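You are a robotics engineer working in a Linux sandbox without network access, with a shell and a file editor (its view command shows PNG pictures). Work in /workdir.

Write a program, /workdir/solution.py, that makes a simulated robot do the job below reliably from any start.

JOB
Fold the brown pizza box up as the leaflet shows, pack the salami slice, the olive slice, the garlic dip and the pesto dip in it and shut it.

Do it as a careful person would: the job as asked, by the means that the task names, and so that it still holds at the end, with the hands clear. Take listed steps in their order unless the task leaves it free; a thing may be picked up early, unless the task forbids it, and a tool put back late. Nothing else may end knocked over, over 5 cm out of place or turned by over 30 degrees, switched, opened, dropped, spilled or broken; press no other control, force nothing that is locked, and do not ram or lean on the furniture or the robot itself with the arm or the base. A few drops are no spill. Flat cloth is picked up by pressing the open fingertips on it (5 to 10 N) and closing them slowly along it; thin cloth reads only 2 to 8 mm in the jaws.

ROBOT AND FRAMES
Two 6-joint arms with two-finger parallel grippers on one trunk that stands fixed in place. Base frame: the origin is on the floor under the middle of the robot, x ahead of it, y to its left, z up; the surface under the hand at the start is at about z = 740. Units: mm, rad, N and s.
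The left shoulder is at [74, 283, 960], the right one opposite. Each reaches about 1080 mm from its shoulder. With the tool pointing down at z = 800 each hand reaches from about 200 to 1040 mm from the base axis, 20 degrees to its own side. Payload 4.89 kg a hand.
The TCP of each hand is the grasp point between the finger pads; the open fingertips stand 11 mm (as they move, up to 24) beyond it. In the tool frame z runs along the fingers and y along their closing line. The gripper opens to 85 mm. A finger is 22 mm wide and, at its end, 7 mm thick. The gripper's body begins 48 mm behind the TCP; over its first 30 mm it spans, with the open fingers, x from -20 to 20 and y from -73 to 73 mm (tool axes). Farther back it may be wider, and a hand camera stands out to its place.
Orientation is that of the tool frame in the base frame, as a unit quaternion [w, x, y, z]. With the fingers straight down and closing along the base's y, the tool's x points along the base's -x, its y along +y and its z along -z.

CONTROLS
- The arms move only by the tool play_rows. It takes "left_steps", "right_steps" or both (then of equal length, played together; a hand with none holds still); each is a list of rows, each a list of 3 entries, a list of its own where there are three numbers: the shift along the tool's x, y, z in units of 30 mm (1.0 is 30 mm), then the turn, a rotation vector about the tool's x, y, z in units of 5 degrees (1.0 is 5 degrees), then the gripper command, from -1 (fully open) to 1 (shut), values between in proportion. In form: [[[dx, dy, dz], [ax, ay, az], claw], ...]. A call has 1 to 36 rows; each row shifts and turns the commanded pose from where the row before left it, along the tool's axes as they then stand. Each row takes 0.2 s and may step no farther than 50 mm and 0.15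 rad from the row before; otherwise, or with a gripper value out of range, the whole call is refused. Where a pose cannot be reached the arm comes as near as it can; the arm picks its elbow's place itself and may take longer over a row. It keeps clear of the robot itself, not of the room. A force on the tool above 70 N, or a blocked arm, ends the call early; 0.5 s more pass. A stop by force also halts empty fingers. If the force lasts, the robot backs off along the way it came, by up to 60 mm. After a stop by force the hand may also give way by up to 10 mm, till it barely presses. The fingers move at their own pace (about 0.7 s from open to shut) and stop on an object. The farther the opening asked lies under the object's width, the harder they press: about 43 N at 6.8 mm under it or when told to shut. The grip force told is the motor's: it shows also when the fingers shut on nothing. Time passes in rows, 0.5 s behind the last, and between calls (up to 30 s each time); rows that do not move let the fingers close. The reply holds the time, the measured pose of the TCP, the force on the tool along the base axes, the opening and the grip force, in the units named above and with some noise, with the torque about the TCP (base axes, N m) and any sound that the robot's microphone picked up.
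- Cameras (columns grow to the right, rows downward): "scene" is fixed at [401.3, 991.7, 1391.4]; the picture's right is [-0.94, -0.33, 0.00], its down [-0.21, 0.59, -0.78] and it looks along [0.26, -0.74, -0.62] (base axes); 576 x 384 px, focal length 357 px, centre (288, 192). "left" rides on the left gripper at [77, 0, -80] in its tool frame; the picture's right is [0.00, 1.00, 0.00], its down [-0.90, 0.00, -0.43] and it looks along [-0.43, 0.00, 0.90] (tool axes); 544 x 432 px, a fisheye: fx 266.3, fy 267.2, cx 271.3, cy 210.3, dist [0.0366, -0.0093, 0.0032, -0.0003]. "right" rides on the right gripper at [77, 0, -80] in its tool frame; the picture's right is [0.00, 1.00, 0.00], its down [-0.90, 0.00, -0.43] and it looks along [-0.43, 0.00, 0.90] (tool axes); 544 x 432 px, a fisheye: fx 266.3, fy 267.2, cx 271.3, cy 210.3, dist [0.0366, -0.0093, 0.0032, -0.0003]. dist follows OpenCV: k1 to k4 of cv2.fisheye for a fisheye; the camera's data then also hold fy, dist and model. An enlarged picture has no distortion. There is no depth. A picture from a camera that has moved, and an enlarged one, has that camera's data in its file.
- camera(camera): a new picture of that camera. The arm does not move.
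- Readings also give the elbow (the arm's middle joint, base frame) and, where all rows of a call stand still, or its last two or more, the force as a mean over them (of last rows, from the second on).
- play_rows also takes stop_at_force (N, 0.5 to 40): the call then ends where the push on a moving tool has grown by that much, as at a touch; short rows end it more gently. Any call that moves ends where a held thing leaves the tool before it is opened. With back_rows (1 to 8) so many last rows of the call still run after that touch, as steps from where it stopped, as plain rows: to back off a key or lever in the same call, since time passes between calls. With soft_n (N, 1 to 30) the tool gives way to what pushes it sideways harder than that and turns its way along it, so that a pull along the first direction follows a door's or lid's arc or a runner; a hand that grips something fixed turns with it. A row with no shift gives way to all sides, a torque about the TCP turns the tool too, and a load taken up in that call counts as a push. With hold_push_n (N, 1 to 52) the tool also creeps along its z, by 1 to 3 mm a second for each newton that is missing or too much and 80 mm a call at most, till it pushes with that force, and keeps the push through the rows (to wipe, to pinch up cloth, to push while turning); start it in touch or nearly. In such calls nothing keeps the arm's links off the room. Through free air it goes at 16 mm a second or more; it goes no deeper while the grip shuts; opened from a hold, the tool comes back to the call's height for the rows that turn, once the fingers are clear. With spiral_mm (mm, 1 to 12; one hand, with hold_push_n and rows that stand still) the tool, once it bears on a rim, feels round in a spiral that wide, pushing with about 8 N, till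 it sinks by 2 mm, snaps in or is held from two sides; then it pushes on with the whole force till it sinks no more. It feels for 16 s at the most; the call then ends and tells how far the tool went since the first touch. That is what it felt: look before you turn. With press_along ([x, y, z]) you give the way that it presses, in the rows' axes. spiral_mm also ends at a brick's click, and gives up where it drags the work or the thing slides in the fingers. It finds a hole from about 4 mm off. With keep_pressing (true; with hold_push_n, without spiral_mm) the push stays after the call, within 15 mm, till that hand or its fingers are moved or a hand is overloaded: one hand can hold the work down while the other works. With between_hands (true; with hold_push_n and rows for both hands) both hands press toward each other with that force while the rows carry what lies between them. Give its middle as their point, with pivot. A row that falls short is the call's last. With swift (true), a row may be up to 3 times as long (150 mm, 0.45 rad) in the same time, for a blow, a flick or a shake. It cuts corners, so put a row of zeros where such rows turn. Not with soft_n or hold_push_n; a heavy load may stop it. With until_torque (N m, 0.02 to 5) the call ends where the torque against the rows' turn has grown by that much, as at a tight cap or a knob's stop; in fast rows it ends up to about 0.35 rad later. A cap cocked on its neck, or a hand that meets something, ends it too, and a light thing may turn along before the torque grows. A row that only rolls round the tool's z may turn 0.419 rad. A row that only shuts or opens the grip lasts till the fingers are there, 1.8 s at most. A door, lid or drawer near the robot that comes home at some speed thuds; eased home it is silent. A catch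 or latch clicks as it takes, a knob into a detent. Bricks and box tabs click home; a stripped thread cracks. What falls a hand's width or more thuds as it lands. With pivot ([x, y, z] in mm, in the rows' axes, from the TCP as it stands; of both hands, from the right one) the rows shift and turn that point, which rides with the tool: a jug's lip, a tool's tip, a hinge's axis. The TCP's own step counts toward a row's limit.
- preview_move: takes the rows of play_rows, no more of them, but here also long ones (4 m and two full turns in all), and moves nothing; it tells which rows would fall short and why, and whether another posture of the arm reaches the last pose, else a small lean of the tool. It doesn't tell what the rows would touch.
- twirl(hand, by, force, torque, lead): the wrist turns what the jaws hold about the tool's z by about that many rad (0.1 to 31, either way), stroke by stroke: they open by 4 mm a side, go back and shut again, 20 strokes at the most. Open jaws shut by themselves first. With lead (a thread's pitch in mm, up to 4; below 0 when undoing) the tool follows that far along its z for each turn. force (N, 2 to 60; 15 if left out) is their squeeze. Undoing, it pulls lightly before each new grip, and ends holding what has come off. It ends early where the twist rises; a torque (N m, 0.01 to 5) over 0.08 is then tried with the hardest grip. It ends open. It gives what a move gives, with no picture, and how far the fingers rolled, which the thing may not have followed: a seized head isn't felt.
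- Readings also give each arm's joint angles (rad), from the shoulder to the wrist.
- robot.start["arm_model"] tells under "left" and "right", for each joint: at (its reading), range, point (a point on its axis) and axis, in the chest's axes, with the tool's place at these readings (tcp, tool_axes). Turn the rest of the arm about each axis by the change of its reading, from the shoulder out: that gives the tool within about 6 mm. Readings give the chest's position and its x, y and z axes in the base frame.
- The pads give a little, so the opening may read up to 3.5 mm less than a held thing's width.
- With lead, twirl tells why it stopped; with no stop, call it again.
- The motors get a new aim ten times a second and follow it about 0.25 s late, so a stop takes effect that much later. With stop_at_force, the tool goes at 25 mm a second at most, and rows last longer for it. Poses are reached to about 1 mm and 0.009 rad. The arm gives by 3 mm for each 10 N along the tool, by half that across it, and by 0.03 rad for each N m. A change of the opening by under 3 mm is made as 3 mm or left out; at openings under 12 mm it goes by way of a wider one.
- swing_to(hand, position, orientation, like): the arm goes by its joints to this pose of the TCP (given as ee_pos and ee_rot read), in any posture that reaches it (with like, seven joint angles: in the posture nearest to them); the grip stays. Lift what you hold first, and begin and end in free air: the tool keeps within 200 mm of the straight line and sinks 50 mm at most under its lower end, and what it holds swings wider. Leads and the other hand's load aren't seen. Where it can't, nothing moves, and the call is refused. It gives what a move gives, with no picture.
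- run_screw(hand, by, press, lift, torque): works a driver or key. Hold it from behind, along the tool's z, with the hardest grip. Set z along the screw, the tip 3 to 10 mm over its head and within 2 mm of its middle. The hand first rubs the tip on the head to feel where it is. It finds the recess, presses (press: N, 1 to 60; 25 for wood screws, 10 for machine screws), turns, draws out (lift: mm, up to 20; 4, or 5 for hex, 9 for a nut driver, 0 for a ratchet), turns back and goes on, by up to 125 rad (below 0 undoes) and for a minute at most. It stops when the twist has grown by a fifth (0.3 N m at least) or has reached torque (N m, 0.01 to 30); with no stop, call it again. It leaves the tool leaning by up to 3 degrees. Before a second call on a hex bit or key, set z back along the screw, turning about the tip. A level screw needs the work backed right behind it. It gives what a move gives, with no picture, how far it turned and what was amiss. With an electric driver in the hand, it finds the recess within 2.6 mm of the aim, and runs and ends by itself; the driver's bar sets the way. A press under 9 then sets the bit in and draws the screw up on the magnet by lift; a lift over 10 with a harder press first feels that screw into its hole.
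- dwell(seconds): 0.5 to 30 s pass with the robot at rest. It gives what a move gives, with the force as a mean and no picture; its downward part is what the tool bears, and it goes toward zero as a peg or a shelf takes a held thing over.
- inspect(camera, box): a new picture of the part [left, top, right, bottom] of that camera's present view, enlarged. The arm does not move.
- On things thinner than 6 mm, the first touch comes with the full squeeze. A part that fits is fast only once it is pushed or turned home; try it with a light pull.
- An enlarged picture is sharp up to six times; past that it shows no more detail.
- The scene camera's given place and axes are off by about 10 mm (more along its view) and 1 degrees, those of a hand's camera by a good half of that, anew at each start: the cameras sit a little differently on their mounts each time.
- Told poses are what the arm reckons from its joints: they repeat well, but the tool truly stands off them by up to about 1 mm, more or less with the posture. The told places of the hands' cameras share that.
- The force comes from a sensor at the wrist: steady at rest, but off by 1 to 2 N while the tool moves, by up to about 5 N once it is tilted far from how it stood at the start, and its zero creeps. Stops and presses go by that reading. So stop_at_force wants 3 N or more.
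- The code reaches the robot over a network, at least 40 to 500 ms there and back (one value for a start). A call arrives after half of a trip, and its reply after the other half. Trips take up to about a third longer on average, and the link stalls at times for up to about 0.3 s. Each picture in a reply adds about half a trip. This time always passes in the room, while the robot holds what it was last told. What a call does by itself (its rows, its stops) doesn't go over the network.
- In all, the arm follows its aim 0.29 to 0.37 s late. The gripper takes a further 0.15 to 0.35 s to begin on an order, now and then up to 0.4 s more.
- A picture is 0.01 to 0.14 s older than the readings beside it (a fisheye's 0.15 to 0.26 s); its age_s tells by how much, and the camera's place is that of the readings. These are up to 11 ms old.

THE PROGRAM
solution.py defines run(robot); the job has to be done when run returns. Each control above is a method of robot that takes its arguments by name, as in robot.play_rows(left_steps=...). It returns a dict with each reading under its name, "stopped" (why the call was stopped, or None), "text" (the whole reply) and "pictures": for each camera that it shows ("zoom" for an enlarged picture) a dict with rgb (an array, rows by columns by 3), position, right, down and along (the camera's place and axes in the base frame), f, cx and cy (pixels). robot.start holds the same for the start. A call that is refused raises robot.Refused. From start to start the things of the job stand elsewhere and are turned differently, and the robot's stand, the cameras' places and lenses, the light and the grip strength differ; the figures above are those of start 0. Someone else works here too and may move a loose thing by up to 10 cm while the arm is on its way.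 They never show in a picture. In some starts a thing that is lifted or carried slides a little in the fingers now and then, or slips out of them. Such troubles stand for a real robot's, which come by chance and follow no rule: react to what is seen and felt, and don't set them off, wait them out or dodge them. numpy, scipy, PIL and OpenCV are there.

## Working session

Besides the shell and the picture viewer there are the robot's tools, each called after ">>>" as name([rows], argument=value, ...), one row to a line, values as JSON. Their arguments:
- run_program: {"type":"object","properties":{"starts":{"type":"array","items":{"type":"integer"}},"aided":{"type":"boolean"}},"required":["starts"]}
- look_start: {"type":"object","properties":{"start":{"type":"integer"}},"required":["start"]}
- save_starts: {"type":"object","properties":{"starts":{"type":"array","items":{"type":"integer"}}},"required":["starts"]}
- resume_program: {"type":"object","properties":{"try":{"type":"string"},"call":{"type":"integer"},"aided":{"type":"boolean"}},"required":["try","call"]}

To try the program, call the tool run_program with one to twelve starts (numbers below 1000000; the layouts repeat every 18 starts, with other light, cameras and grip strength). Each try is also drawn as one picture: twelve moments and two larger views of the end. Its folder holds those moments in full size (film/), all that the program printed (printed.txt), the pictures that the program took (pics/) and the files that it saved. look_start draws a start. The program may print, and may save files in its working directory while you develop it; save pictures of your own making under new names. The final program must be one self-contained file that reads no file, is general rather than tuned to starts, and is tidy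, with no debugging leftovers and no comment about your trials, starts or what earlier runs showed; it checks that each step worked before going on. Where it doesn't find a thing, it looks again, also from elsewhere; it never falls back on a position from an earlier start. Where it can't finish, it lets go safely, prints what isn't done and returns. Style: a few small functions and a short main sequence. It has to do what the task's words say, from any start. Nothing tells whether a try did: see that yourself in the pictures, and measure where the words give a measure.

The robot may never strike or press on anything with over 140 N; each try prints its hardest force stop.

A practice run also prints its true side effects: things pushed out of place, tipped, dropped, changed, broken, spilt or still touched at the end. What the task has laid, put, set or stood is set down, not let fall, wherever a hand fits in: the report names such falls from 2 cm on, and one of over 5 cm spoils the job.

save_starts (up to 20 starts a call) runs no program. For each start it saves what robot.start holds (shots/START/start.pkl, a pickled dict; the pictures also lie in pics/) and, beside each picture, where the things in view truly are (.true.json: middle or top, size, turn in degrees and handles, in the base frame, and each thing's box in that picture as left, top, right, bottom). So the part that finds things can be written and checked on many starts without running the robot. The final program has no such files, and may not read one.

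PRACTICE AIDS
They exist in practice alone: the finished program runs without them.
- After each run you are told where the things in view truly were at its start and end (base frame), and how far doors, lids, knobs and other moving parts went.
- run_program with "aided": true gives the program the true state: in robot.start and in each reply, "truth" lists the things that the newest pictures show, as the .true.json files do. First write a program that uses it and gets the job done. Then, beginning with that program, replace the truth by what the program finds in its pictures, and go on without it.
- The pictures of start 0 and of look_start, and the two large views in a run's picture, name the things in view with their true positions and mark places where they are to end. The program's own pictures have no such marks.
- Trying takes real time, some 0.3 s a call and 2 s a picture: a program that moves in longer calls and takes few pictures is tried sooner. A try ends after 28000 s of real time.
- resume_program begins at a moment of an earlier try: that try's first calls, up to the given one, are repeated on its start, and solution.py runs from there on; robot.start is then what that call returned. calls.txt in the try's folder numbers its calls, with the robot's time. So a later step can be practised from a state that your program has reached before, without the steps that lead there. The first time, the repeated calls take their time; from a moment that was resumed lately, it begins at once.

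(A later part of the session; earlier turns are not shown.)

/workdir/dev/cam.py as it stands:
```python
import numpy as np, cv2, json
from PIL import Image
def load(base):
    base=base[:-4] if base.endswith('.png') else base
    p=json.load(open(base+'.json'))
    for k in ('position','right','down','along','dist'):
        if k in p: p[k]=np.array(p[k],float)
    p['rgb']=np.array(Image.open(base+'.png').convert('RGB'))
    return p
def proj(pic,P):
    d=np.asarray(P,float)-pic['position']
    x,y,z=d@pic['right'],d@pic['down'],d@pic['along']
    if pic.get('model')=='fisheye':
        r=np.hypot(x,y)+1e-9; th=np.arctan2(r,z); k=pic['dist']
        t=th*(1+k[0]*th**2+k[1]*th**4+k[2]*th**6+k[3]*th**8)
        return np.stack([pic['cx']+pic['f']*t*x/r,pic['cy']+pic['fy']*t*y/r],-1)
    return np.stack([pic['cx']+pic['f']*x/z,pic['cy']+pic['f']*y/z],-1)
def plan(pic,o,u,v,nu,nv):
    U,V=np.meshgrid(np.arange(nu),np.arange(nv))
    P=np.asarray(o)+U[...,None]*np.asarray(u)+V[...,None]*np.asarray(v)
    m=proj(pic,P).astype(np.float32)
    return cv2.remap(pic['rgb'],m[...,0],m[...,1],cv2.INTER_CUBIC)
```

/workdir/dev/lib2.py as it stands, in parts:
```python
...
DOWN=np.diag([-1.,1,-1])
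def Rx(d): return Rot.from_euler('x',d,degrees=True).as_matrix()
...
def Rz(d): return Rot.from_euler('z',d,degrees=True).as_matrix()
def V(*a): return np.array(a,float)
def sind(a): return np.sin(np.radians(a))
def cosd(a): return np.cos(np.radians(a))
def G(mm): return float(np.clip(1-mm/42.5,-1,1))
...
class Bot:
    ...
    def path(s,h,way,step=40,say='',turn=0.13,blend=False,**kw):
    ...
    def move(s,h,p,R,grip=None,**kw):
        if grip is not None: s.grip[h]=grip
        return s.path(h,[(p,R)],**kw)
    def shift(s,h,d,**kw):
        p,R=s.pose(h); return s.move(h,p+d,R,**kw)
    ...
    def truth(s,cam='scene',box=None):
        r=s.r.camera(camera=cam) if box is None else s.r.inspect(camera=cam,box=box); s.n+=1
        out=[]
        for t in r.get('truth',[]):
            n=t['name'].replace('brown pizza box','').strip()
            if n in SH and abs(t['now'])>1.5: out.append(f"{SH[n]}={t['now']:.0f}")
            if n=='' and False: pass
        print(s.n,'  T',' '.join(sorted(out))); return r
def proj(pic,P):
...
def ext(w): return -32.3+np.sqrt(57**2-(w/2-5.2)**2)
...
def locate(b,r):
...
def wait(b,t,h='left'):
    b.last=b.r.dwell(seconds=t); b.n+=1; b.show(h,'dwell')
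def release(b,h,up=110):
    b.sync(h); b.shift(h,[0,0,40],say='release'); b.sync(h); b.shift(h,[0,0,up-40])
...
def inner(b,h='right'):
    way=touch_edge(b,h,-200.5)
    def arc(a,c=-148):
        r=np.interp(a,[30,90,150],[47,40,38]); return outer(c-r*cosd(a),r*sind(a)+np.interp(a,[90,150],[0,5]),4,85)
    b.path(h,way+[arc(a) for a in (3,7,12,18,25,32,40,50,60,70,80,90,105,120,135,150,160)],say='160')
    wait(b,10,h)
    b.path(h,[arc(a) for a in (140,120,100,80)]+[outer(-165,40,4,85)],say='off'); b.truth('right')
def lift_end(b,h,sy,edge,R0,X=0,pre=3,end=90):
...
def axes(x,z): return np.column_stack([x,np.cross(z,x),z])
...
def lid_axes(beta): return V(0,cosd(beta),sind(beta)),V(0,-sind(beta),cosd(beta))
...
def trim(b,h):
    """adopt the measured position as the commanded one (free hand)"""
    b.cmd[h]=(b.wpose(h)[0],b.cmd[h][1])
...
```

>>> resume_program(try="runs/035_start12", call=155, aided=true)

```text
start 12: the program ran to its end; ended at 431 s after 38 calls; force stops 0; side effects: pizza box is still touched; picture: runs/037_start12/film.png
truly, at the start (base frame, mm): brown pizza box middle [814.0, 304.0, 741.0], turned 33.0 degrees; salami slice middle [791.0, -80.0, 760.0], turned -78.0 degrees; brown pizza box inside top [813.0, 306.0, 743.0], turned 33.0 degrees; olive slice middle [871.0, -64.0, 760.0], turned -78.0 degrees; garlic dip middle [946.0, -13.0, 763.0], turned -78.0 degrees; pesto dip middle [999.0, -74.0, 763.0], turned -78.0 degrees; brown pizza box left lid wing middle [593.0, 449.0, 741.0], turned to 0.0 degrees (shut 90.0, open 0.0); bristle head middle [678.0, -325.0, 759.0], turned -90.0 degrees; soap valve middle [748.0, -255.0, 752.0], turned -90.0 degrees; brown pizza box left back ear middle [651.0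, 343.0, 741.0], turned to 0.0 degrees (shut 90.0, open 0.0); pump spring middle [778.0, -325.0, 753.0], turned -90.0 degrees; brown pizza box lid middle [685.0, 504.0, 741.0], turned to -0.0 degrees (shut 90.0, open 0.0); brown pizza box back wall middle [748.0, 407.0, 741.0], turned to -0.0 degrees (shut 90.0, open 0.0); pump piston middle [848.0, -280.0, 754.0], turned -90.0 degrees; brown pizza box left side middle [716.0, 241.0, 741.0], turned to 0.0 degrees (shut 90.0, open 0.0); brown pizza box lid flap middle [624.0, 598.0, 741.0], turned to 0.0 degrees (shut 90.0, open 0.0)
truly, at the end (base frame, mm): brown pizza box middle [764.0, 191.0, 741.0], turned 20.0 degrees; salami slice middle [791.0, -80.0, 760.0], turned -78.0 degrees; brown pizza box inside top [764.0, 193.0, 743.0], turned 20.0 degrees; olive slice middle [871.0, -64.0, 760.0], turned -78.0 degrees; garlic dip middle [946.0, -13.0, 763.0], turned -78.0 degrees; pesto dip middle [999.0, -74.0, 763.0], turned -78.0 degrees; brown pizza box inner wall middle [796.0, 107.0, 767.0], turned to 91.1 degrees (shut 90.0, open 0.0); brown pizza box front wall middle [798.0, 101.0, 767.0], turned to 89.4 degrees (shut 90.0, open 0.0); brown pizza box wall top middle [797.0, 104.0, 792.0], turned to 88.0 degrees (shut 90.0, open 0.0); brown pizza box left side middle [678.0, 159.0, 767.0], turned to 89.4 degrees (shut 90.0, open 0.0); brown pizza box right side middle [850.0, 224.0, 767.0], turned to 89.2 degrees (shut 90.0, open 0.0); brown pizza box right lid wing middle [776.0, 407.0, 847.0], turned to 90.2 degrees (shut 90.0, open 0.0); brown pizza box lid flap middle [661.0, 468.0, 899.0], turned to 1.2 degrees (shut 90.0, open 0.0); brown pizza box left back ear middle [671.0, 259.0, 767.0], turned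 to 85.2 degrees (shut 90.0, open 0.0); brown pizza box right back ear middle [791.0, 303.0, 767.0], turned to 84.9 degrees (shut 90.0, open 0.0); brown pizza box back wall middle [724.0, 301.0, 757.0], turned to 37.6 degrees (shut 90.0, open 0.0)
truly, parts that move: brown pizza box left lid wing turns from 90 (shut) to 0 (open) degrees: 0 at the start, 0 to 152.4 on the way, 91.1 at the end; brown pizza box left back ear turns from 90 (shut) to 0 (open) degrees: 0 at the start, 0 to 86 on the way, 85.2 at the end; brown pizza box lid turns from 90 (shut) to 0 (open) degrees: -0 at the start, -0.4 to 1.3 on the way, 1.1 at the end; brown pizza box back wall turns from 90 (shut) to 0 (open) degrees: -0 at the start, -0 to 42.5 on the way, 37.6 at the end; brown pizza box left side turns from 90 (shut) to 0 (open) degrees: 0 at the start, 0 to 89.6 on the way, 89.4 at the end; brown pizza box lid flap turns from 90 (shut) to 0 (open) degrees: 0 at the start, 0 to 1.4 on the way, 1.2 at the end; brown pizza box inner wall turns from 90 (shut) to 0 (open) degrees: 91.1 at the start, 91.1 to 91.1 on the way, 91.1 at the end; brown pizza box front wall turns from 90 (shut) to 0 (open) degrees: 89.4 at the start, 89.4 to 89.4 on the way, 89.4 at the end
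 44.7) 
8   T BW=38 FW=89 IW=91 LBE=86 LS=90 LW=67 RBE=85 RS=89 WT=88
9 die ready l (-111.1 275.6 117.1) d (0.1 0.2 -1.3) F (0.4 -1.8 -2.7) op 66.8 | (-3.6 0.7 45.3) 
10 in l (-90.5 255.9 142.4) d (-0.4 -0.1 -1.4) F (0.0 -1.6 -2.9) op 50.9 | (-3.4 -1.0 44.6) 
11   T BW=41 FW=89 IW=91 LBE=86 LS=90 LW=67 RBE=86 RS=89 WT=88
12 120 l (-86.7 254.1 148.3) d (-1.0 0.0 -1.1) F (-3.4 -1.1 -2.1) op 31.2 | (-3.0 -1.0 44.1) 
13   T BW=42 FW=89 IW=91 LBE=86 LS=90 LW=113 RBE=86 RS=89 WT=88
14 pinch l (-84.0 254.5 149.3) d (-1.1 -0.1 -0.7) F (-2.5 -1.8 -1.7) op 13.7 | (-2.8 -0.8 44.3) 
15   T BW=42 FW=89 IW=91 LBE=86 LS=90 LW=152 RBE=86 RS=89 WT=88
16 dwell l (-83.3 255.1 149.0) d (-0.4 0.5 -1.0) F (0.1 -1.2 -1.7) op 13.7 | (-2.5 -0.6 44.1) 
17 off l (-134.2 322.4 146.8) d (-0.5 0.2 -1.3) F (0.1 -1.4 -2.7) op 54.4 | (-3.8 -0.1 44.2) 
18   T BW=37 FW=89 IW=91 LBE=85 LS=90 LW=91 RBE=85 RS=89 WT=88
19   T BW=37 FW=89 IW=91 LBE=85 LS=90 LW=91 RBE=85 RS=89 WT=88
   at [763.9 191.2 740. ] 19.88
CHECK 19
21 near l (142.5 288.4 161.4) d (-0.4 -0.4 -1.5) F (0.3 -1.6 -2.3) op 70.3 | (-2.2 1.3 43.7) 
22 grip l (127.2 263.1 141.0) d (-0.2 -0.2 -0.5) F (-0.3 -2.8 -3.1) op 2.9 | (-2.7 0.7 44.5) 
23 125 l (64.6 242.2 166.4) d (0.7 0.1 -0.4) F (2.0 -1.7 -2.1) op 3.1 | (-2.5 0.5 44.1) 
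24   T BW=40 FW=89 IW=91 LBE=86 LS=90 RBE=85 RS=89 RW=125 WT=88
25 dwell l (64.5 242.3 166.3) d (0.7 0.3 -0.5) F (1.6 -1.1 -1.6) op 3.1 | (-3.0 0.6 44.0) 
26 off l (110.8 264.3 217.3) d (0.1 1.0 -0.8) F (0.4 -1.1 -1.3) op 30.0 | (-3.3 0.0 43.8) 
27   T BW=38 FW=89 IW=91 LBE=85 LS=90 RBE=85 RS=89 RW=67 WT=88
28 die ready l (111.7 276.6 117.2) d (0.5 1.3 -1.2) F (0.7 -1.7 -3.6) op 66.8 | (-1.1 0.9 43.8) 
29 in l (90.4 256.7 142.6) d (0.3 0.6 -1.2) F (-0.3 -1.8 -3.4) op 50.9 | (-2.6 -1.0 43.9) 
30   T BW=42 FW=89 IW=91 LBE=86 LS=90 RBE=86 RS=89 RW=67 WT=88
31 120 l (87.3 254.9 148.3) d (1.5 0.9 -1.1) F (4.4 -2.2 -3.6) op 30.4 | (-2.9 -0.7 44.0) 
32   T BW=42 FW=89 IW=91 LBE=86 LS=90 RBE=86 RS=89 RW=114 WT=88
33 pinch l (84.4 255.9 148.9) d (1.5 1.3 -1.1) F (2.9 -0.7 -2.2) op 14.4 | (-3.2 -0.8 44.0) 
34   T BW=42 FW=89 IW=91 LBE=86 LS=90 RBE=86 RS=89 RW=151 WT=88
35 dwell l (83.9 255.7 149.0) d (1.0 1.1 -1.0) F (1.9 0.2 -1.4) op 14.4 | (-3.3 -1.0 44.0) 
36 off l (133.6 322.9 146.9) d (-0.1 0.7 -1.2) F (-0.2 -1.5 -3.4) op 54.0 | (-4.7 -1.4 42.9) 
37   T BW=38 FW=89 IW=91 LBE=85 LS=89 RBE=85 RS=89 RW=90 WT=88
38   T BW=38 FW=89 IW=91 LBE=85 LS=89 RBE=85 RS=89 RW=90 WT=88
   at [764.3 191.4 740. ] 20.41
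CHECK 38
```

```bash
cd /workdir; cat >> dev/lib2.py <<'E'
def flap(b,h='left',top=108,beta=40,lam=35):
    u,n=lid_axes(beta); o=V(0,96.5,1.5)+u*233; X=V(-1,0,0)
    def fork(a,w=0,back=0):
        e=u*cosd(a)+n*sind(a); l=lam*min(1,a/60); z=-(e*cosd(l)+X*sind(l)); x=X*cosd(l)-e*sind(l)
        return o+e*17-z*(ext(max(w,3))+back),axes(x,z),G(w)
    b.path(h,[fork(0,70,110),fork(0,70,50)],say='near'); trim(b,h)
    b.path(h,[fork(0,70)]+[fork(0,w) for w in (55,40,25,10,0,0,0)],say='grip')
    b.path(h,[fork(a) for a in np.r_[5:top:7,top]],say='top'); b.truth('scene')
    wait(b,4,h)
    b.path(h,[fork(a) for a in np.r_[top-7:56:-7]]+[fork(57,30)]*3+[fork(57,30,70)],say='off'); b.truth(h)
def presser(P,m,t,w):
    """left hand: inner finger's hull touches the plane through P (Y,z) with outer normal m"""
    c=V(cosd(t),-sind(t)); back=V(sind(t),cosd(t))
    d=min((x*c+y*back)@m for x,y in ((0,0),(-6.5,0),(-13,6.5)))
    q=P+m*(1.5-d)+c*w/2+back*ext(w)
    return V(0,*q),Rx(-t)@DOWN,G(w)
def rising(beta,l,t=62,w=50): return presser(V(96.5,1.5)+(50+l)*V(cosd(beta),sind(beta)),V(sind(beta),-cosd(beta)),t,w)
def vblock(psi,w=None,t=None,gap=0):
    t=min(62,psi+17) if t is None else t
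    w=np.interp(psi,[16,45],[66,50]) if w is None else w
    v=V(-cosd(psi),sind(psi)); m=V(sind(psi),cosd(psi)); best=None
    for l in np.arange(34,80,.25):
        p,R,g=presser(V(96.5,51.5)+l*v,m,t,w); B=p+R@V(0,w/2,ext(w))
        if B[1]<=98+gap: return p,R,g
    return p,R,g
def fence(Y,z,lean,w=50):
    R=Rx(lean)@Rz(90)@DOWN
    return V(0,Y,z)-R@V(-11,0,ext(w)),R,G(w)
def shut(b):
    L,R='left','right'
    b.path(R,[fence(-125,120,30),fence(-110,30,30),fence(-98.5,30,30)],say='fence')
    p,Q,g=rising(26,165)
    b.path(L,[(V(0,400,300),Q,g),(p-Q[:,2]*60,Q,g)]); trim(b,L)
    b.path(L,[rising(be,np.interp(be,[50,88],[165,38])) for be in np.arange(26,89,3.1)],say='up'); b.truth('scene')
    b.path(L,[presser(V(96.5,51.5)+36*V(-cosd(p),sind(p)),V(sind(p),cosd(p)),62,50) for p in np.arange(88,47,-4)],say='48'); b.truth('scene')
    for A in ((45,42,39,36,33,30),(27,24,21,18,16)):
        b.path(L,[vblock(p) for p in A],say=f'v{A[-1]}'); b.truth('scene')
    b.path(R,[fence(-116,61,30),fence(-108,58,18),fence(-85.5,57,10)],step=4,say='flap'); b.truth('scene')
    b.path(L,[vblock(p,t=33) for p in (14,12,10,8,6)],say='v6'); b.truth('scene')
    b.path(R,[fence(-105,62,10),fence(-130,120,10)],say='away')
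    b.path(L,[vblock(p,t=33) for p in (4,2,0,-1)],say='v0'); b.truth('scene')
    b.shift(L,[0,30,40]); b.shift(L,[0,60,150]); b.truth(L); wait(b,20); b.truth(L)
E
cat > dev/exp.py <<'E'
def run(robot):
    b=Bot(robot); b.grip['right']=G(50); locate(b,b.truth('left'))
    flap(b); locate(b,b.truth('left'))
    b.path('left',[(V(0,300,330),Rx(-30)@DOWN)])
    release(b,'right'); locate(b,b.truth('left'))
    print('CHECK',b.n)
    shut(b)
E
cat dev/lib2.py dev/exp.py > solution.py
python3 - <<'E'
import sys; sys.path.insert(0,'dev')
from lib2 import *
for p in (45,30,16,6,0):
    q,R,g=vblock(p,t=None if p>=16 else 33); w=(1-g)*42.5; print(p,q,w,q+R@V(0,w/2,ext(w)),q+R@V(0,-w/2,ext(w)))
print(presser(V(96.5,51.5)+36*V(-cosd(48),sind(48)),V(sind(48),cosd(48)),62,50)[0]); print(fence(-98.5,30,30))
E
```

```text
45 [  0.  103.9  64.5] 50.0 [ 0.  97.  32.5] [ 0.  73.5 76.6]
30 [ 0.  92.1 67.4] 58.275862068965516 [ 0.  97.8 32.8] [ 0.  58.1 75.4]
16 [ 0.  79.8 65.2] 66.0 [ 0.  98.  32.6] [ 0.  42.6 68.5]
6 [ 0.  79.6 55.4] 66.0 [ 0.  97.8 22.7] [ 0.  42.5 58.7]
0 [ 0.  79.7 49.7] 66.0 [ 0.  97.9 17.1] [ 0.  42.5 53. ]
[  0.  103.9  67.1]
(array([  -0. , -118.6,   42.8]), array([[-0. , -1. ,  0. ],
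       [-0.9,  0. ,  0.5],
       [-0.5,  0. , -0.9]]), -0.17647058823529416)
```

>>> resume_program(try="runs/037_start12", call=193, aided=true)

```text
start 12: the program ran to its end; ended at 508 s after 36 calls; force stops 0; side effects: none; picture: runs/038_start12/film.png
truly, at the start (base frame, mm): brown pizza box middle [814.0, 304.0, 741.0], turned 33.0 degrees; salami slice middle [791.0, -80.0, 760.0], turned -78.0 degrees; brown pizza box inside top [813.0, 306.0, 743.0], turned 33.0 degrees; olive slice middle [871.0, -64.0, 760.0], turned -78.0 degrees; garlic dip middle [946.0, -13.0, 763.0], turned -78.0 degrees; pesto dip middle [999.0, -74.0, 763.0], turned -78.0 degrees; brown pizza box left lid wing middle [593.0, 449.0, 741.0], turned to 0.0 degrees (shut 90.0, open 0.0); bristle head middle [678.0, -325.0, 759.0], turned -90.0 degrees; soap valve middle [748.0, -255.0, 752.0], turned -90.0 degrees; brown pizza box left back ear middle [651.0, 343.0, 741.0], turned to 0.0 degrees (shut 90.0, open 0.0); pump spring middle [778.0, -325.0, 753.0], turned -90.0 degrees; brown pizza box lid middle [685.0, 504.0, 741.0], turned to -0.0 degrees (shut 90.0, open 0.0); brown pizza box back wall middle [748.0, 407.0, 741.0], turned to -0.0 degrees (shut 90.0, open 0.0); pump piston middle [848.0, -280.0, 754.0], turned -90.0 degrees; brown pizza box left side middle [716.0, 241.0, 741.0], turned to 0.0 degrees (shut 90.0, open 0.0); brown pizza box lid flap middle [624.0, 598.0, 741.0], turned to 0.0 degrees (shut 90.0, open 0.0)
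truly, at the end (base frame, mm): brown pizza box middle [769.0, 180.0, 741.0], turned 21.0 degrees; salami slice middle [791.0, -80.0, 760.0], turned -78.0 degrees; brown pizza box inside top [768.0, 181.0, 743.0], turned 21.0 degrees; olive slice middle [871.0, -64.0, 760.0], turned -78.0 degrees; garlic dip middle [946.0, -13.0, 763.0], turned -78.0 degrees; pesto dip middle [999.0, -74.0, 763.0], turned -78.0 degrees; brown pizza box lid flap middle [737.0, 261.0, 973.0], turned to 50.6 degrees (shut 90.0, open 0.0); brown pizza box wall top middle [802.0, 92.0, 792.0], turned to 88.0 degrees (shut 90.0, open 0.0); brown pizza box front wall middle [803.0, 89.0, 767.0], turned to 89.4 degrees (shut 90.0, open 0.0); brown pizza box inner wall middle [800.0, 96.0, 767.0], turned to 91.2 degrees (shut 90.0, open 0.0); brown pizza box lid middle [727.0, 289.0, 871.0], turned to 46.6 degrees (shut 90.0, open 0.0); brown pizza box right lid wing middle [816.0, 301.0, 872.0], turned to 90.1 degrees (shut 90.0, open 0.0); brown pizza box left lid wing middle [653.0, 239.0, 872.0], turned to 91.0 degrees (shut 90.0, open 0.0); serving board middle [889.0, -60.0, 745.0], turned -78.0 degrees; brown pizza box right side middle [854.0, 212.0, 767.0], turned to 89.1 degrees (shut 90.0, open 0.0); brown pizza box left side middle [683.0, 147.0, 767.0], turned to 89.3 degrees (shut 90.0, open 0.0)
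truly, parts that move: brown pizza box left lid wing turns from 90 (shut) to 0 (open) degrees: 0 at the start, 0 to 152.4 on the way, 91 at the end; brown pizza box left back ear turns from 90 (shut) to 0 (open) degrees: 0 at the start, 0 to 90.1 on the way, 86.6 at the end; brown pizza box lid turns from 90 (shut) to 0 (open) degrees: -0 at the start, -0.4 to 85.5 on the way, 46.6 at the end; brown pizza box back wall turns from 90 (shut) to 0 (open) degrees: -0 at the start, -0 to 90.5 on the way, 50.7 at the end; brown pizza box left side turns from 90 (shut) to 0 (open) degrees: 0 at the start, 0 to 89.6 on the way, 89.3 at the end; brown pizza box lid flap turns from 90 (shut) to 0 (open) degrees: 0 at the start, 0 to 109.4 on the way, 50.6 at the end; brown pizza box inner wall turns from 90 (shut) to 0 (open) degrees: 91.1 at the start, 91.1 to 91.2 on the way, 91.2 at the end; brown pizza box front wall turns from 90 (shut) to 0 (open) degrees: 89.4 at the start, 89.4 to 89.5 on the way, 89.4 at the end
0.0 | (-2.4 1.5 44.1) 
3 grip l (-0.1 307.5 177.1) d (-0.1 0.6 -0.9) F (1.2 -1.9 -2.2) op 2.9 | (-1.8 1.0 43.8) 
4 top l (-13.3 243.9 170.5) d (0.8 0.4 -0.4) F (6.7 -0.0 0.2) op 3.1 | (-4.1 1.1 44.2) 
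5   T FL=107 FW=89 IW=91 LBE=85 LID=3 LS=89 LW=91 RS=89 RW=90 WT=88
6 dwell l (-13.6 244.1 170.4) d (0.5 0.6 -0.5) F (3.9 1.0 0.9) op 3.1 | (-4.1 0.7 44.3) 
7 off l (-52.0 263.7 245.6) d (-0.6 0.4 -0.4) F (2.0 0.8 0.0) op 30.0 | (-3.6 0.8 44.0) 
8   T BW=38 FL=57 FW=89 IW=91 LBE=85 LS=89 LW=91 RBE=85 RS=89 WT=88
9   T BW=38 FL=57 FW=89 IW=91 LBE=85 LS=89 LW=91 RBE=85 RS=89 WT=88
   at [764.3 191.8 740. ] 20.84
11 release r (-5.5 -43.4 37.6) d (0.0 0.0 0.0) F (0.9 -0.0 -0.5) op 49.2 | (0.7 -0.6 -1.8) stopped in row 1 (right hand): the held thing left the tool; the commanded pose is now the measured one
12 release r (-3.4 -43.3 64.8) d (-0.4 0.3 0.0) F (0.7 0.2 -0.6) op 49.2 | (0.3 -0.6 -1.2) 
14   T BW=38 FL=57 FW=89 IW=91 LBE=85 LS=89 RBE=85 RS=89 WT=88
   at [764.1 191.8 740. ] 20.7
CHECK 14
15 fence r (0.3 -119.1 42.8) d (0.3 -0.5 -0.0) F (0.4 0.0 -0.4) op 49.2 | (0.5 -1.6 -1.5) 
17 up l (0.1 134.9 77.5) d (0.1 0.1 0.4) F (0.2 -0.5 -2.0) op 49.9 | (1.1 -0.5 -0.5) 
18   T BW=84 FW=89 IW=91 LBE=89 LID=5 LW=91 RBE=89 RS=89 RW=90 WT=88
19 48 l (0.3 105.4 68.5) d (0.3 1.5 1.4) F (1.3 0.9 1.2) op 50.4 | (1.0 -2.5 -0.3) 
20   T BW=90 FW=90 IW=91 LBE=90 LID=33 LW=91 RBE=90 RS=89 RW=90 WT=88
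21 v30 l (0.5 93.1 68.1) d (0.5 1.0 0.7) F (0.9 0.9 -1.2) op 59.5 | (1.5 -2.4 -0.8) 
22   T BW=90 FL=57 FW=90 IW=91 LBE=90 LID=52 LW=91 RBE=90 RW=90 WT=88
23 v16 l (0.5 80.5 66.2) d (0.5 0.8 1.0) F (0.7 1.0 0.3) op 64.8 | (1.6 -1.8 -0.5) 
24   T BW=90 FL=57 FW=89 IW=91 LBE=90 LID=70 LW=91 RBE=90 RW=90 WT=88
25 flap r (0.2 -101.5 76.1) d (0.2 -1.5 0.2) F (1.7 -2.9 -0.8) op 49.2 | (-0.1 1.7 4.7) 
26   T BW=90 FL=98 FW=89 IW=91 LBE=90 LID=63 LW=91 RBE=90 RW=90 WT=88
27 v6 l (0.7 80.3 61.1) d (0.7 0.6 5.7) F (0.9 0.5 9.6) op 68.4 | (0.8 -2.7 -1.9) 
28   T BW=90 FL=109 FW=89 IW=91 LBE=90 LID=71 LW=91 RBE=90 RW=90 WT=88
29 away r (0.8 -145.6 139.4) d (0.8 -1.1 0.5) F (1.0 0.3 -0.5) op 49.2 | (0.4 -1.1 1.1) 
30 v0 l (-0.0 79.8 50.8) d (-0.0 0.1 2.1) F (0.0 -1.4 4.9) op 67.6 | (1.2 0.3 -0.4) 
31   T BW=89 FL=52 FW=89 IW=91 LBE=90 LID=86 LW=91 RBE=90 RW=90 WT=88
34   T BW=51 FL=51 FW=89 LBE=87 LID=47 LS=89 LW=91 RBE=86 RS=89 WT=88
35 dwell l (0.3 169.9 238.8) d (0.3 0.2 0.1) F (0.4 -0.9 -1.9) op 66.8 | (1.1 0.2 -0.2) 
36   T BW=51 FL=51 FW=89 LBE=87 LID=47 LS=89 LW=91 RBE=86 RS=89 WT=88
```

```bash
cd /workdir; ls runs/038_start12/pics/*.png | tr '\n' ' '; python3 - <<'E'
import sys,glob; sys.path.insert(0,'dev')
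from cam import *
fs=sorted(glob.glob('runs/038_start12/pics/*scene.png'))[-6:]
ims=[]
for f in fs:
    p=load(f); c=proj(p,np.array([770,170,800.])).astype(int)
    ims.append(cv2.resize(p['rgb'][c[1]-60:c[1]+45,c[0]-60:c[0]+60],None,fx=3.5,fy=3.5,interpolation=cv2.INTER_CUBIC))
Image.fromarray(np.vstack([np.hstack(ims[:3]),np.hstack(ims[3:])])).save('/tmp/m.png')
E
```

```text
runs/038_start12/pics/236_left.png runs/038_start12/pics/237_left.png runs/038_start12/pics/242_scene.png runs/038_start12/pics/245_left.png runs/038_start12/pics/246_left.png runs/038_start12/pics/251_left.png runs/038_start12/pics/256_scene.png runs/038_start12/pics/258_scene.png runs/038_start12/pics/260_scene.png runs/038_start12/pics/262_scene.png runs/038_start12/pics/264_scene.png runs/038_start12/pics/266_scene.png runs/038_start12/pics/269_scene.png runs/038_start12/pics/272_left.png runs/038_start12/pics/274_left.png 
```

View /tmp/m.png

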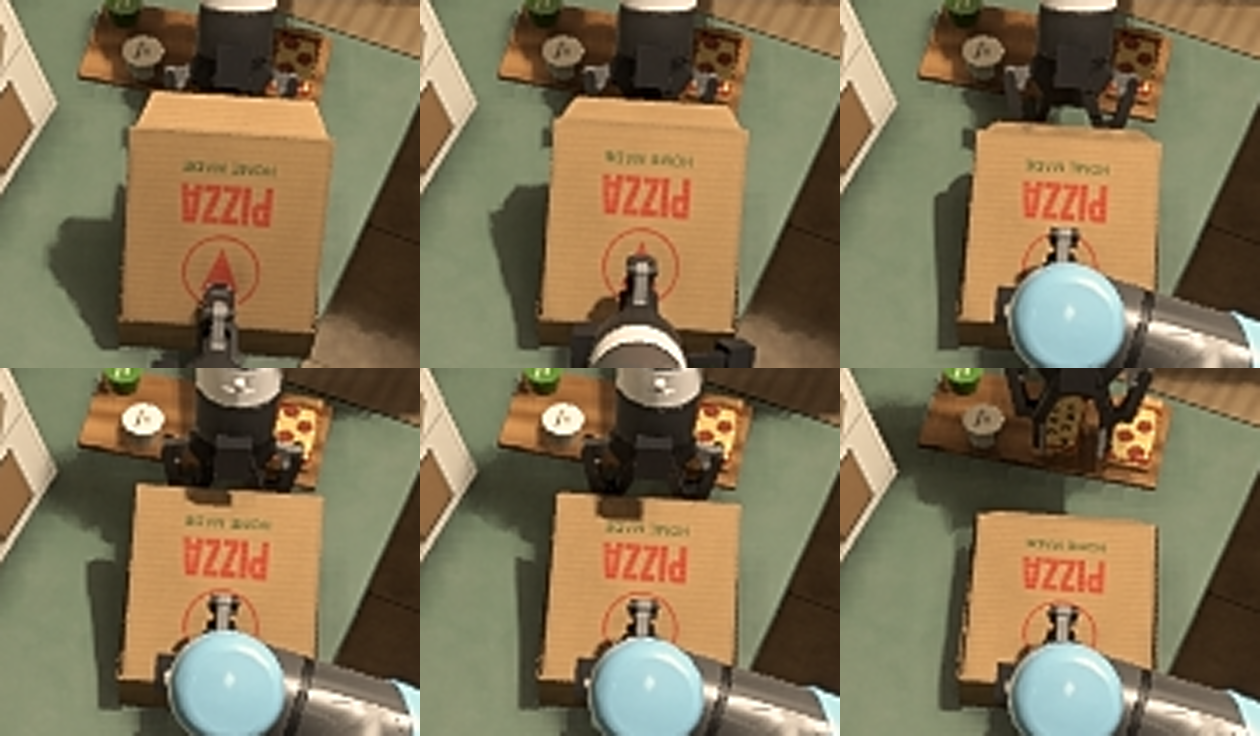

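```bash
cd /workdir; python3 - <<'E'
s=open('dev/lib2.py').read()
s=s.replace("            if n=='' and False: pass\n","            if n=='': out.append('@%.0f,%.0f'%tuple((s.B.T@(np.array(t['centre'])-s.o))[:2]+[0,2]))\n")
s=s.replace("l=lam*min(1,a/60);","l=lam;").replace("def flap(b,h='left',top=108","def flap(b,h='left',top=113").replace("    wait(b,4,h)\n    b.path(h,[fork(a) for a in np.r_[top-7:56:-7]]+[fork(57,30)]*3+[fork(57,30,70)]","    wait(b,10,h)\n    b.path(h,[fork(a) for a in np.r_[top-7:64:-7]]+[fork(65,30)]*3+[fork(65,30,70)]")
s+='''
def tuck(psi,fl,r=28,extra=0,back=0):
    f=(180-fl)/2; t=fl/2-psi
    R=Rx(t)@DOWN; w=2*(r*sind(f)+1.5*cosd(f))+extra
    apex=V(0,96.5-183*cosd(psi),51.5+183*sind(psi))
    return apex+R[:,2]*(r*cosd(f)-1.5*sind(f)-ext(w)-back),R,G(w)
def shut(b):
    L,R='left','right'
    b.path(R,[fence(-125,120,30),fence(-110,30,30)]); trim(b,R); b.path(R,[fence(-94,30,30)],step=4,say='fence'); b.truth('scene')
    p,Q,g=rising(26,165)
    b.path(L,[(V(0,400,300),Q,g),(p-Q[:,2]*60,Q,g)]); trim(b,L)
    b.path(L,[rising(be,np.interp(be,[50,88],[165,38])) for be in np.arange(26,89,3.1)],say='up'); b.truth('scene')
    b.path(L,[presser(V(96.5,51.5)+36*V(-cosd(p),sind(p)),V(sind(p),cosd(p)),62,50) for p in np.arange(88,47,-4)],say='48'); b.truth('scene')
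    b.path(L,[vblock(p) for p in (45,42,39,36,33,30,27,24)],say='v24'); b.truth('scene')
    b.path(R,[fence(-150,110,30),tuck(24,65,extra=14,back=70)],say='over'); b.truth('scene')
    b.path(R,[tuck(24,65,extra=14,back=10),tuck(22,65)],step=6,blend=True,say='on'); b.truth('scene')
    b.path(R,[tuck(22,f) for f in (70,75,80,85,90)],say='f90'); b.truth('scene')
    b.path(R,[tuck(22,f) for f in (95,100,105,108)],say='f108'); b.truth('scene')
    b.path(R,[tuck(p,108) for p in (20,18,16,14,12,10.5)],say='p10'); b.truth('scene')
    b.path(R,[tuck(p,f,r) for p,f,r in ((9,100,25),(7,92,20),(5,88,14))],say='p5'); b.truth('scene')
    Q=Rx(20)@DOWN
    b.shift(R,[0,0,25]); b.truth('scene')
    b.move(R,V(0,-55,85)-Q[:,2]*24.4,Q,grip=1); b.move(R,V(0,-55,54)-Q[:,2]*24.4,Q,step=4,say='press'); b.truth('scene')
    b.shift(L,[0,30,40]); b.shift(L,[0,60,150]); b.truth(L)
    b.shift(R,[0,-30,100]); b.truth(L); wait(b,20); b.truth(L)
'''
open('dev/lib2.py','w').write(s)
E
cat dev/lib2.py dev/exp.py > solution.py
```

```text
(no output)
```

>>> resume_program(try="runs/037_start12", call=193, aided=true)

```text
start 12: the program ran to its end; ended at 527 s after 48 calls; force stops 0; side effects: none; picture: runs/039_start12/film.png
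truly, at the start (base frame, mm): brown pizza box middle [814.0, 304.0, 741.0], turned 33.0 degrees; salami slice middle [791.0, -80.0, 760.0], turned -78.0 degrees; brown pizza box inside top [813.0, 306.0, 743.0], turned 33.0 degrees; olive slice middle [871.0, -64.0, 760.0], turned -78.0 degrees; garlic dip middle [946.0, -13.0, 763.0], turned -78.0 degrees; pesto dip middle [999.0, -74.0, 763.0], turned -78.0 degrees; brown pizza box left lid wing middle [593.0, 449.0, 741.0], turned to 0.0 degrees (shut 90.0, open 0.0); bristle head middle [678.0, -325.0, 759.0], turned -90.0 degrees; soap valve middle [748.0, -255.0, 752.0], turned -90.0 degrees; brown pizza box left back ear middle [651.0, 343.0, 741.0], turned to 0.0 degrees (shut 90.0, open 0.0); pump spring middle [778.0, -325.0, 753.0], turned -90.0 degrees; brown pizza box lid middle [685.0, 504.0, 741.0], turned to -0.0 degrees (shut 90.0, open 0.0); brown pizza box back wall middle [748.0, 407.0, 741.0], turned to -0.0 degrees (shut 90.0, open 0.0); pump piston middle [848.0, -280.0, 754.0], turned -90.0 degrees; brown pizza box left side middle [716.0, 241.0, 741.0], turned to 0.0 degrees (shut 90.0, open 0.0); brown pizza box lid flap middle [624.0, 598.0, 741.0], turned to 0.0 degrees (shut 90.0, open 0.0)
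truly, at the end (base frame, mm): brown pizza box middle [765.0, 190.0, 741.0], turned 21.0 degrees; salami slice middle [791.0, -80.0, 760.0], turned -78.0 degrees; olive slice middle [871.0, -64.0, 760.0], turned -78.0 degrees; garlic dip middle [946.0, -13.0, 763.0], turned -78.0 degrees; pesto dip middle [999.0, -74.0, 763.0], turned -78.0 degrees; brown pizza box wall top middle [798.0, 102.0, 792.0], turned to 87.6 degrees (shut 90.0, open 0.0); brown pizza box lid flap middle [795.0, 110.0, 771.0], turned to 87.3 degrees (shut 90.0, open 0.0); brown pizza box inner wall middle [797.0, 106.0, 767.0], turned to 91.5 degrees (shut 90.0, open 0.0); brown pizza box front wall middle [799.0, 99.0, 767.0], turned to 89.4 degrees (shut 90.0, open 0.0); brown pizza box lid middle [763.0, 197.0, 792.0], turned to 92.4 degrees (shut 90.0, open 0.0); brown pizza box left lid wing middle [683.0, 163.0, 772.0], turned to 90.7 degrees (shut 90.0, open 0.0); brown pizza box left side middle [679.0, 158.0, 767.0], turned to 89.3 degrees (shut 90.0, open 0.0); brown pizza box right side middle [851.0, 222.0, 767.0], turned to 89.2 degrees (shut 90.0, open 0.0); brown pizza box back wall middle [731.0, 281.0, 767.0], turned to 87.4 degrees (shut 90.0, open 0.0); brown pizza box left back ear middle [672.0, 255.0, 767.0], turned to 89.4 degrees (shut 90.0, open 0.0); serving board middle [889.0, -60.0, 745.0], turned -78.0 degrees
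truly, parts that move: brown pizza box left lid wing turns from 90 (shut) to 0 (open) degrees: 0 at the start, 0 to 91.1 on the way, 90.7 at the end; brown pizza box left back ear turns from 90 (shut) to 0 (open) degrees: 0 at the start, 0 to 90.1 on the way, 89.4 at the end; brown pizza box lid turns from 90 (shut) to 0 (open) degrees: -0 at the start, -0 to 92.4 on the way, 92.4 at the end; brown pizza box back wall turns from 90 (shut) to 0 (open) degrees: -0 at the start, -0 to 90.5 on the way, 87.4 at the end; brown pizza box left side turns from 90 (shut) to 0 (open) degrees: 0 at the start, 0 to 89.4 on the way, 89.3 at the end; brown pizza box lid flap turns from 90 (shut) to 0 (open) degrees: 0 at the start, -0.1 to 112.2 on the way, 87.3 at the end; brown pizza box inner wall turns from 90 (shut) to 0 (open) degrees: 91.1 at the start, 91.1 to 91.6 on the way, 91.5 at the end; brown pizza box front wall turns from 90 (shut) to 0 (open) degrees: 89.4 at the start, 89.4 to 90.4 on the way, 89.4 at the end
6 -1.5 -1.1) stopped in row 1 (right hand): the held thing left the tool; the commanded pose is now the measured one
12 release r (-2.9 -43.5 64.3) d (0.2 0.7 -0.4) F (1.1 0.2 -0.4) op 49.2 | (0.3 -1.0 -1.3) 
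14   T @-1,1 BW=38 FL=66 FW=89 IW=91 LBE=85 LS=89 RBE=85 RS=89 WT=88
   at [764.3 191.4 740. ] 20.41
CHECK 14
16 fence r (-0.7 -114.3 43.0) d (-0.7 -0.2 0.2) F (1.4 -0.5 -0.4) op 49.2 | (0.6 -1.0 -1.8) 
17   T @0,6 BW=36 FL=66 FW=89 IW=91 LBE=85 LS=89 RBE=85 RS=89 WT=88
19 up l (0.1 134.4 77.3) d (0.1 -0.3 0.2) F (0.3 -0.5 -1.9) op 49.9 | (1.2 -0.8 0.5) 
20   T @0,6 BW=87 FW=89 IW=91 LBE=89 LID=6 LS=89 LW=91 RBE=89 RW=90 WT=88
21 48 l (0.6 105.5 68.8) d (0.6 1.6 1.7) F (0.4 3.8 0.3) op 49.9 | (1.3 -4.2 -0.4) 
22   T @0,4 BW=90 FW=90 IW=91 LBE=90 LID=38 LW=91 RBE=90 RS=89 RW=90 WT=88
23 v24 l (0.3 88.1 67.7) d (0.3 1.2 0.6) F (0.1 4.0 -1.4) op 62.8 | (1.1 -4.3 0.2) 
24   T @0,4 BW=90 FL=66 FW=90 IW=92 LBE=90 LID=63 LW=91 RBE=90 RW=90 WT=88
25 over r (-1.9 -81.5 199.4) d (-1.9 0.1 -0.2) F (1.3 -0.0 -0.1) op 63.1 | (0.2 -1.1 0.1) 
26   T @0,-5 BW=90 FL=66 LBE=90 LID=59 LS=89 LW=91 RBE=90 RS=89 RW=90 WT=88
27 on r (-1.2 -75.0 128.0) d (-1.2 -0.4 0.5) F (1.4 -0.2 0.9) op 49.2 | (0.5 -1.3 -1.7) 
28   T @-0,-4 BW=90 FL=74 FW=89 IW=92 LBE=90 LID=66 LW=91 RBE=90 RW=90 WT=88
29 f90 r (-1.3 -75.1 124.0) d (-1.3 -0.4 0.5) F (0.8 -1.2 0.9) op 41.5 | (0.9 0.0 -1.9) 
30   T @0,4 BW=90 FL=84 FW=89 IW=92 LBE=90 LID=68 LW=91 RBE=90 RW=90 WT=88
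31 f108 r (-1.1 -74.7 122.1) d (-1.1 -0.7 0.7) F (1.0 -1.7 0.8) op 35.5 | (0.4 1.3 -2.0) 
32   T @0,4 BW=89 FL=98 FW=89 IW=92 LBE=90 LID=69 LW=91 RBE=90 RW=90 WT=88
33 p10 r (-0.9 -84.9 86.3) d (-0.9 -0.4 0.3) F (1.2 -2.0 0.1) op 35.5 | (0.8 0.9 -2.1) 
34   T @1,2 BW=88 FL=98 FW=89 IW=92 LBE=90 LID=81 LW=91 RBE=90 RW=90 WT=88
35 p5 r (-1.0 -96.1 80.6) d (-1.0 -0.4 0.9) F (1.6 1.7 2.4) op 22.8 | (0.4 -1.6 -1.5) 
36   T @0,0 BW=89 FL=93 FW=89 IW=92 LBE=90 LID=86 LW=91 RBE=90 RW=90 WT=88
38   T @0,0 BW=87 FL=90 FW=89 IW=92 LBE=89 LID=87 LW=91 RBE=89 RW=90 WT=88
40 press r (-0.6 -64.1 77.4) d (-0.6 -0.7 0.5) F (1.2 -0.1 1.5) op 0.0 | (0.3 -1.2 -1.9) 
41   T @0,0 BW=87 FL=87 FW=89 IW=92 LBE=89 LID=92 LW=91 RBE=90 RW=90 WT=88
44   T @0,0 BW=87 FW=89 IW=92 LBE=89 LID=92 LS=89 LW=91 RBE=90 RS=89 WT=88
46   T @0,0 BW=87 FW=89 IW=92 LBE=89 LID=92 LS=89 LW=91 RBE=90 RS=89 WT=88
47 dwell l (0.4 176.7 257.1) d (0.4 -0.2 0.0) F (0.4 -1.1 -1.7) op 61.6 | (1.1 0.3 -0.4) 
48   T @0,0 BW=87 FW=89 IW=92 LBE=89 LID=92 LS=89 LW=91 RBE=90 RS=89 WT=88
```

```bash
cd /workdir
cp dev/lib2.py dev/lib2_039.py; python3 - <<'E'
import sys; sys.path.insert(0,'dev')
from cam import *
import json,glob,pickle
ims=[]
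for s in range(18):
    T={}
    for c in ('scene','left','right'):
        t=json.load(open(f'shots/{s}/pics/000_{c}.true.json')); t=t if isinstance(t,list) else t['things']
        for x in t: T[x['name']]=x
    st=pickle.load(open(f'shots/{s}/start.pkl','rb'))
    o=[]
    for n in ('salami slice','olive slice','garlic dip','pesto dip','serving board'):
        if n in T: c=T[n]['centre']; o.append(f"{n[:3]}({c[0]:.0f},{c[1]:.0f},{T[n]['yaw']:.0f}|{np.hypot(c[0]-60,c[1]+420):.0f})")
    print(s,' '.join(o),'L',np.round(st['left_ee_pos']),'R',np.round(st['right_ee_pos']))
    pic=load(f'shots/{s}/pics/000_right'); c=np.array(T['serving board']['centre'][:2] if 'serving board' in T else T['olive slice']['centre'][:2])
    ims.append(plan(pic,[c[0]+160,c[1]+105,765],[0,-1,0],[-1,0,0],210,320))
Image.fromarray(np.vstack([np.hstack(ims[i:i+6]) for i in (0,6,12)])).save('/tmp/m.png')
E
```

```text
0 sal(921,-108,73|916) oli(843,-83,73|852) gar(753,-92,73|767) pes(736,-13,73|789) L [ 572.  338. 1003.] R [ 720. -251.  985.]
1 sal(739,-165,-96|725) oli(821,-174,-96|800) gar(907,-148,-96|890) pes(939,-222,-96|901) L [646. 207. 984.] R [ 669. -348. 1049.]
2 sal(907,-225,86|869) oli(826,-219,86|792) gar(740,-247,86|702) pes(705,-175,86|690) L [ 585.  154. 1001.] R [ 594. -346. 1065.]
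3 sal(623,-218,-64|598) oli(696,-182,-64|679) gar(755,-113,-64|760) pes(822,-158,-64|806) ser(712,-174,-64|697) L [ 615.  185. 1046.] R [ 634. -333. 1035.]
4 sal(834,-69,98|850) oli(753,-81,98|771) gar(676,-128,98|682) pes(627,-64,98|669) ser(736,-84,98|755) L [ 643.  283. 1051.] R [ 636. -287.  998.]
5 sal(952,-218,77|915) oli(873,-199,77|843) gar(784,-215,77|752) pes(760,-138,77|755) ser(855,-195,77|826) L [ 534.  170. 1054.] R [ 694. -369. 1061.]
6 sal(847,-232,76|809) oli(767,-212,76|737) gar(678,-225,76|648) pes(656,-148,76|655) L [546. 126. 994.] R [ 517. -214. 1081.]
7 sal(906,-225,70|868) oli(829,-197,70|801) gar(739,-202,70|713) pes(725,-123,70|728) ser(812,-191,70|786) L [526. 192. 976.] R [ 570. -256.  976.]
8 sal(838,-121,-89|833) oli(920,-119,-89|911) gar(1002,-83,-89|1000) pes(1044,-152,-89|1020) L [595. 262. 991.] R [ 627. -254. 1047.]
9 sal(723,-188,-87|702) oli(805,-184,-87|781) gar(886,-145,-87|871) pes(929,-213,-87|893) L [ 683.  262. 1056.] R [ 699. -398. 1045.]
10 sal(797,-111,109|799) oli(719,-137,109|717) gar(652,-197,109|633) pes(592,-144,109|599) L [713. 275. 996.] R [ 522. -206. 1032.]
11 sal(934,-213,78|898) oli(854,-195,78|825) gar(766,-212,78|736) pes(741,-135,78|738) L [ 633.  174. 1009.] R [ 594. -262.  998.]
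12 sal(791,-80,-78|806) oli(871,-64,-78|886) gar(946,-13,-78|975) pes(999,-74,-78|1001) L [541. 378. 995.] R [ 640. -207. 1000.]
13 sal(739,-192,-62|716) oli(812,-153,-62|798) gar(868,-83,-62|875) pes(936,-126,-62|924) L [597. 298. 986.] R [ 648. -334. 1012.]
14 sal(756,-167,175|741) oli(749,-249,175|710) gar(776,-335,175|721) pes(703,-368,175|645) L [635. 200. 976.] R [ 633. -383. 1031.]
15 sal(1025,-189,114|992) oli(950,-223,114|912) gar(889,-289,114|839) pes(823,-242,114|783) L [ 596.  202. 1066.] R [ 518. -352. 1037.]
16 sal(700,-42,-100|743) oli(781,-56,-100|808) gar(869,-36,-100|896) pes(896,-112,-100|891) ser(798,-59,-100|822) L [593. 326. 991.] R [ 614. -149. 1004.]
17 sal(616,-226,-75|589) oli(696,-205,-75|671) gar(767,-150,-75|757) pes(824,-207,-75|793) ser(713,-200,-75|689) L [544. 135. 998.] R [ 603. -309.  992.]
```

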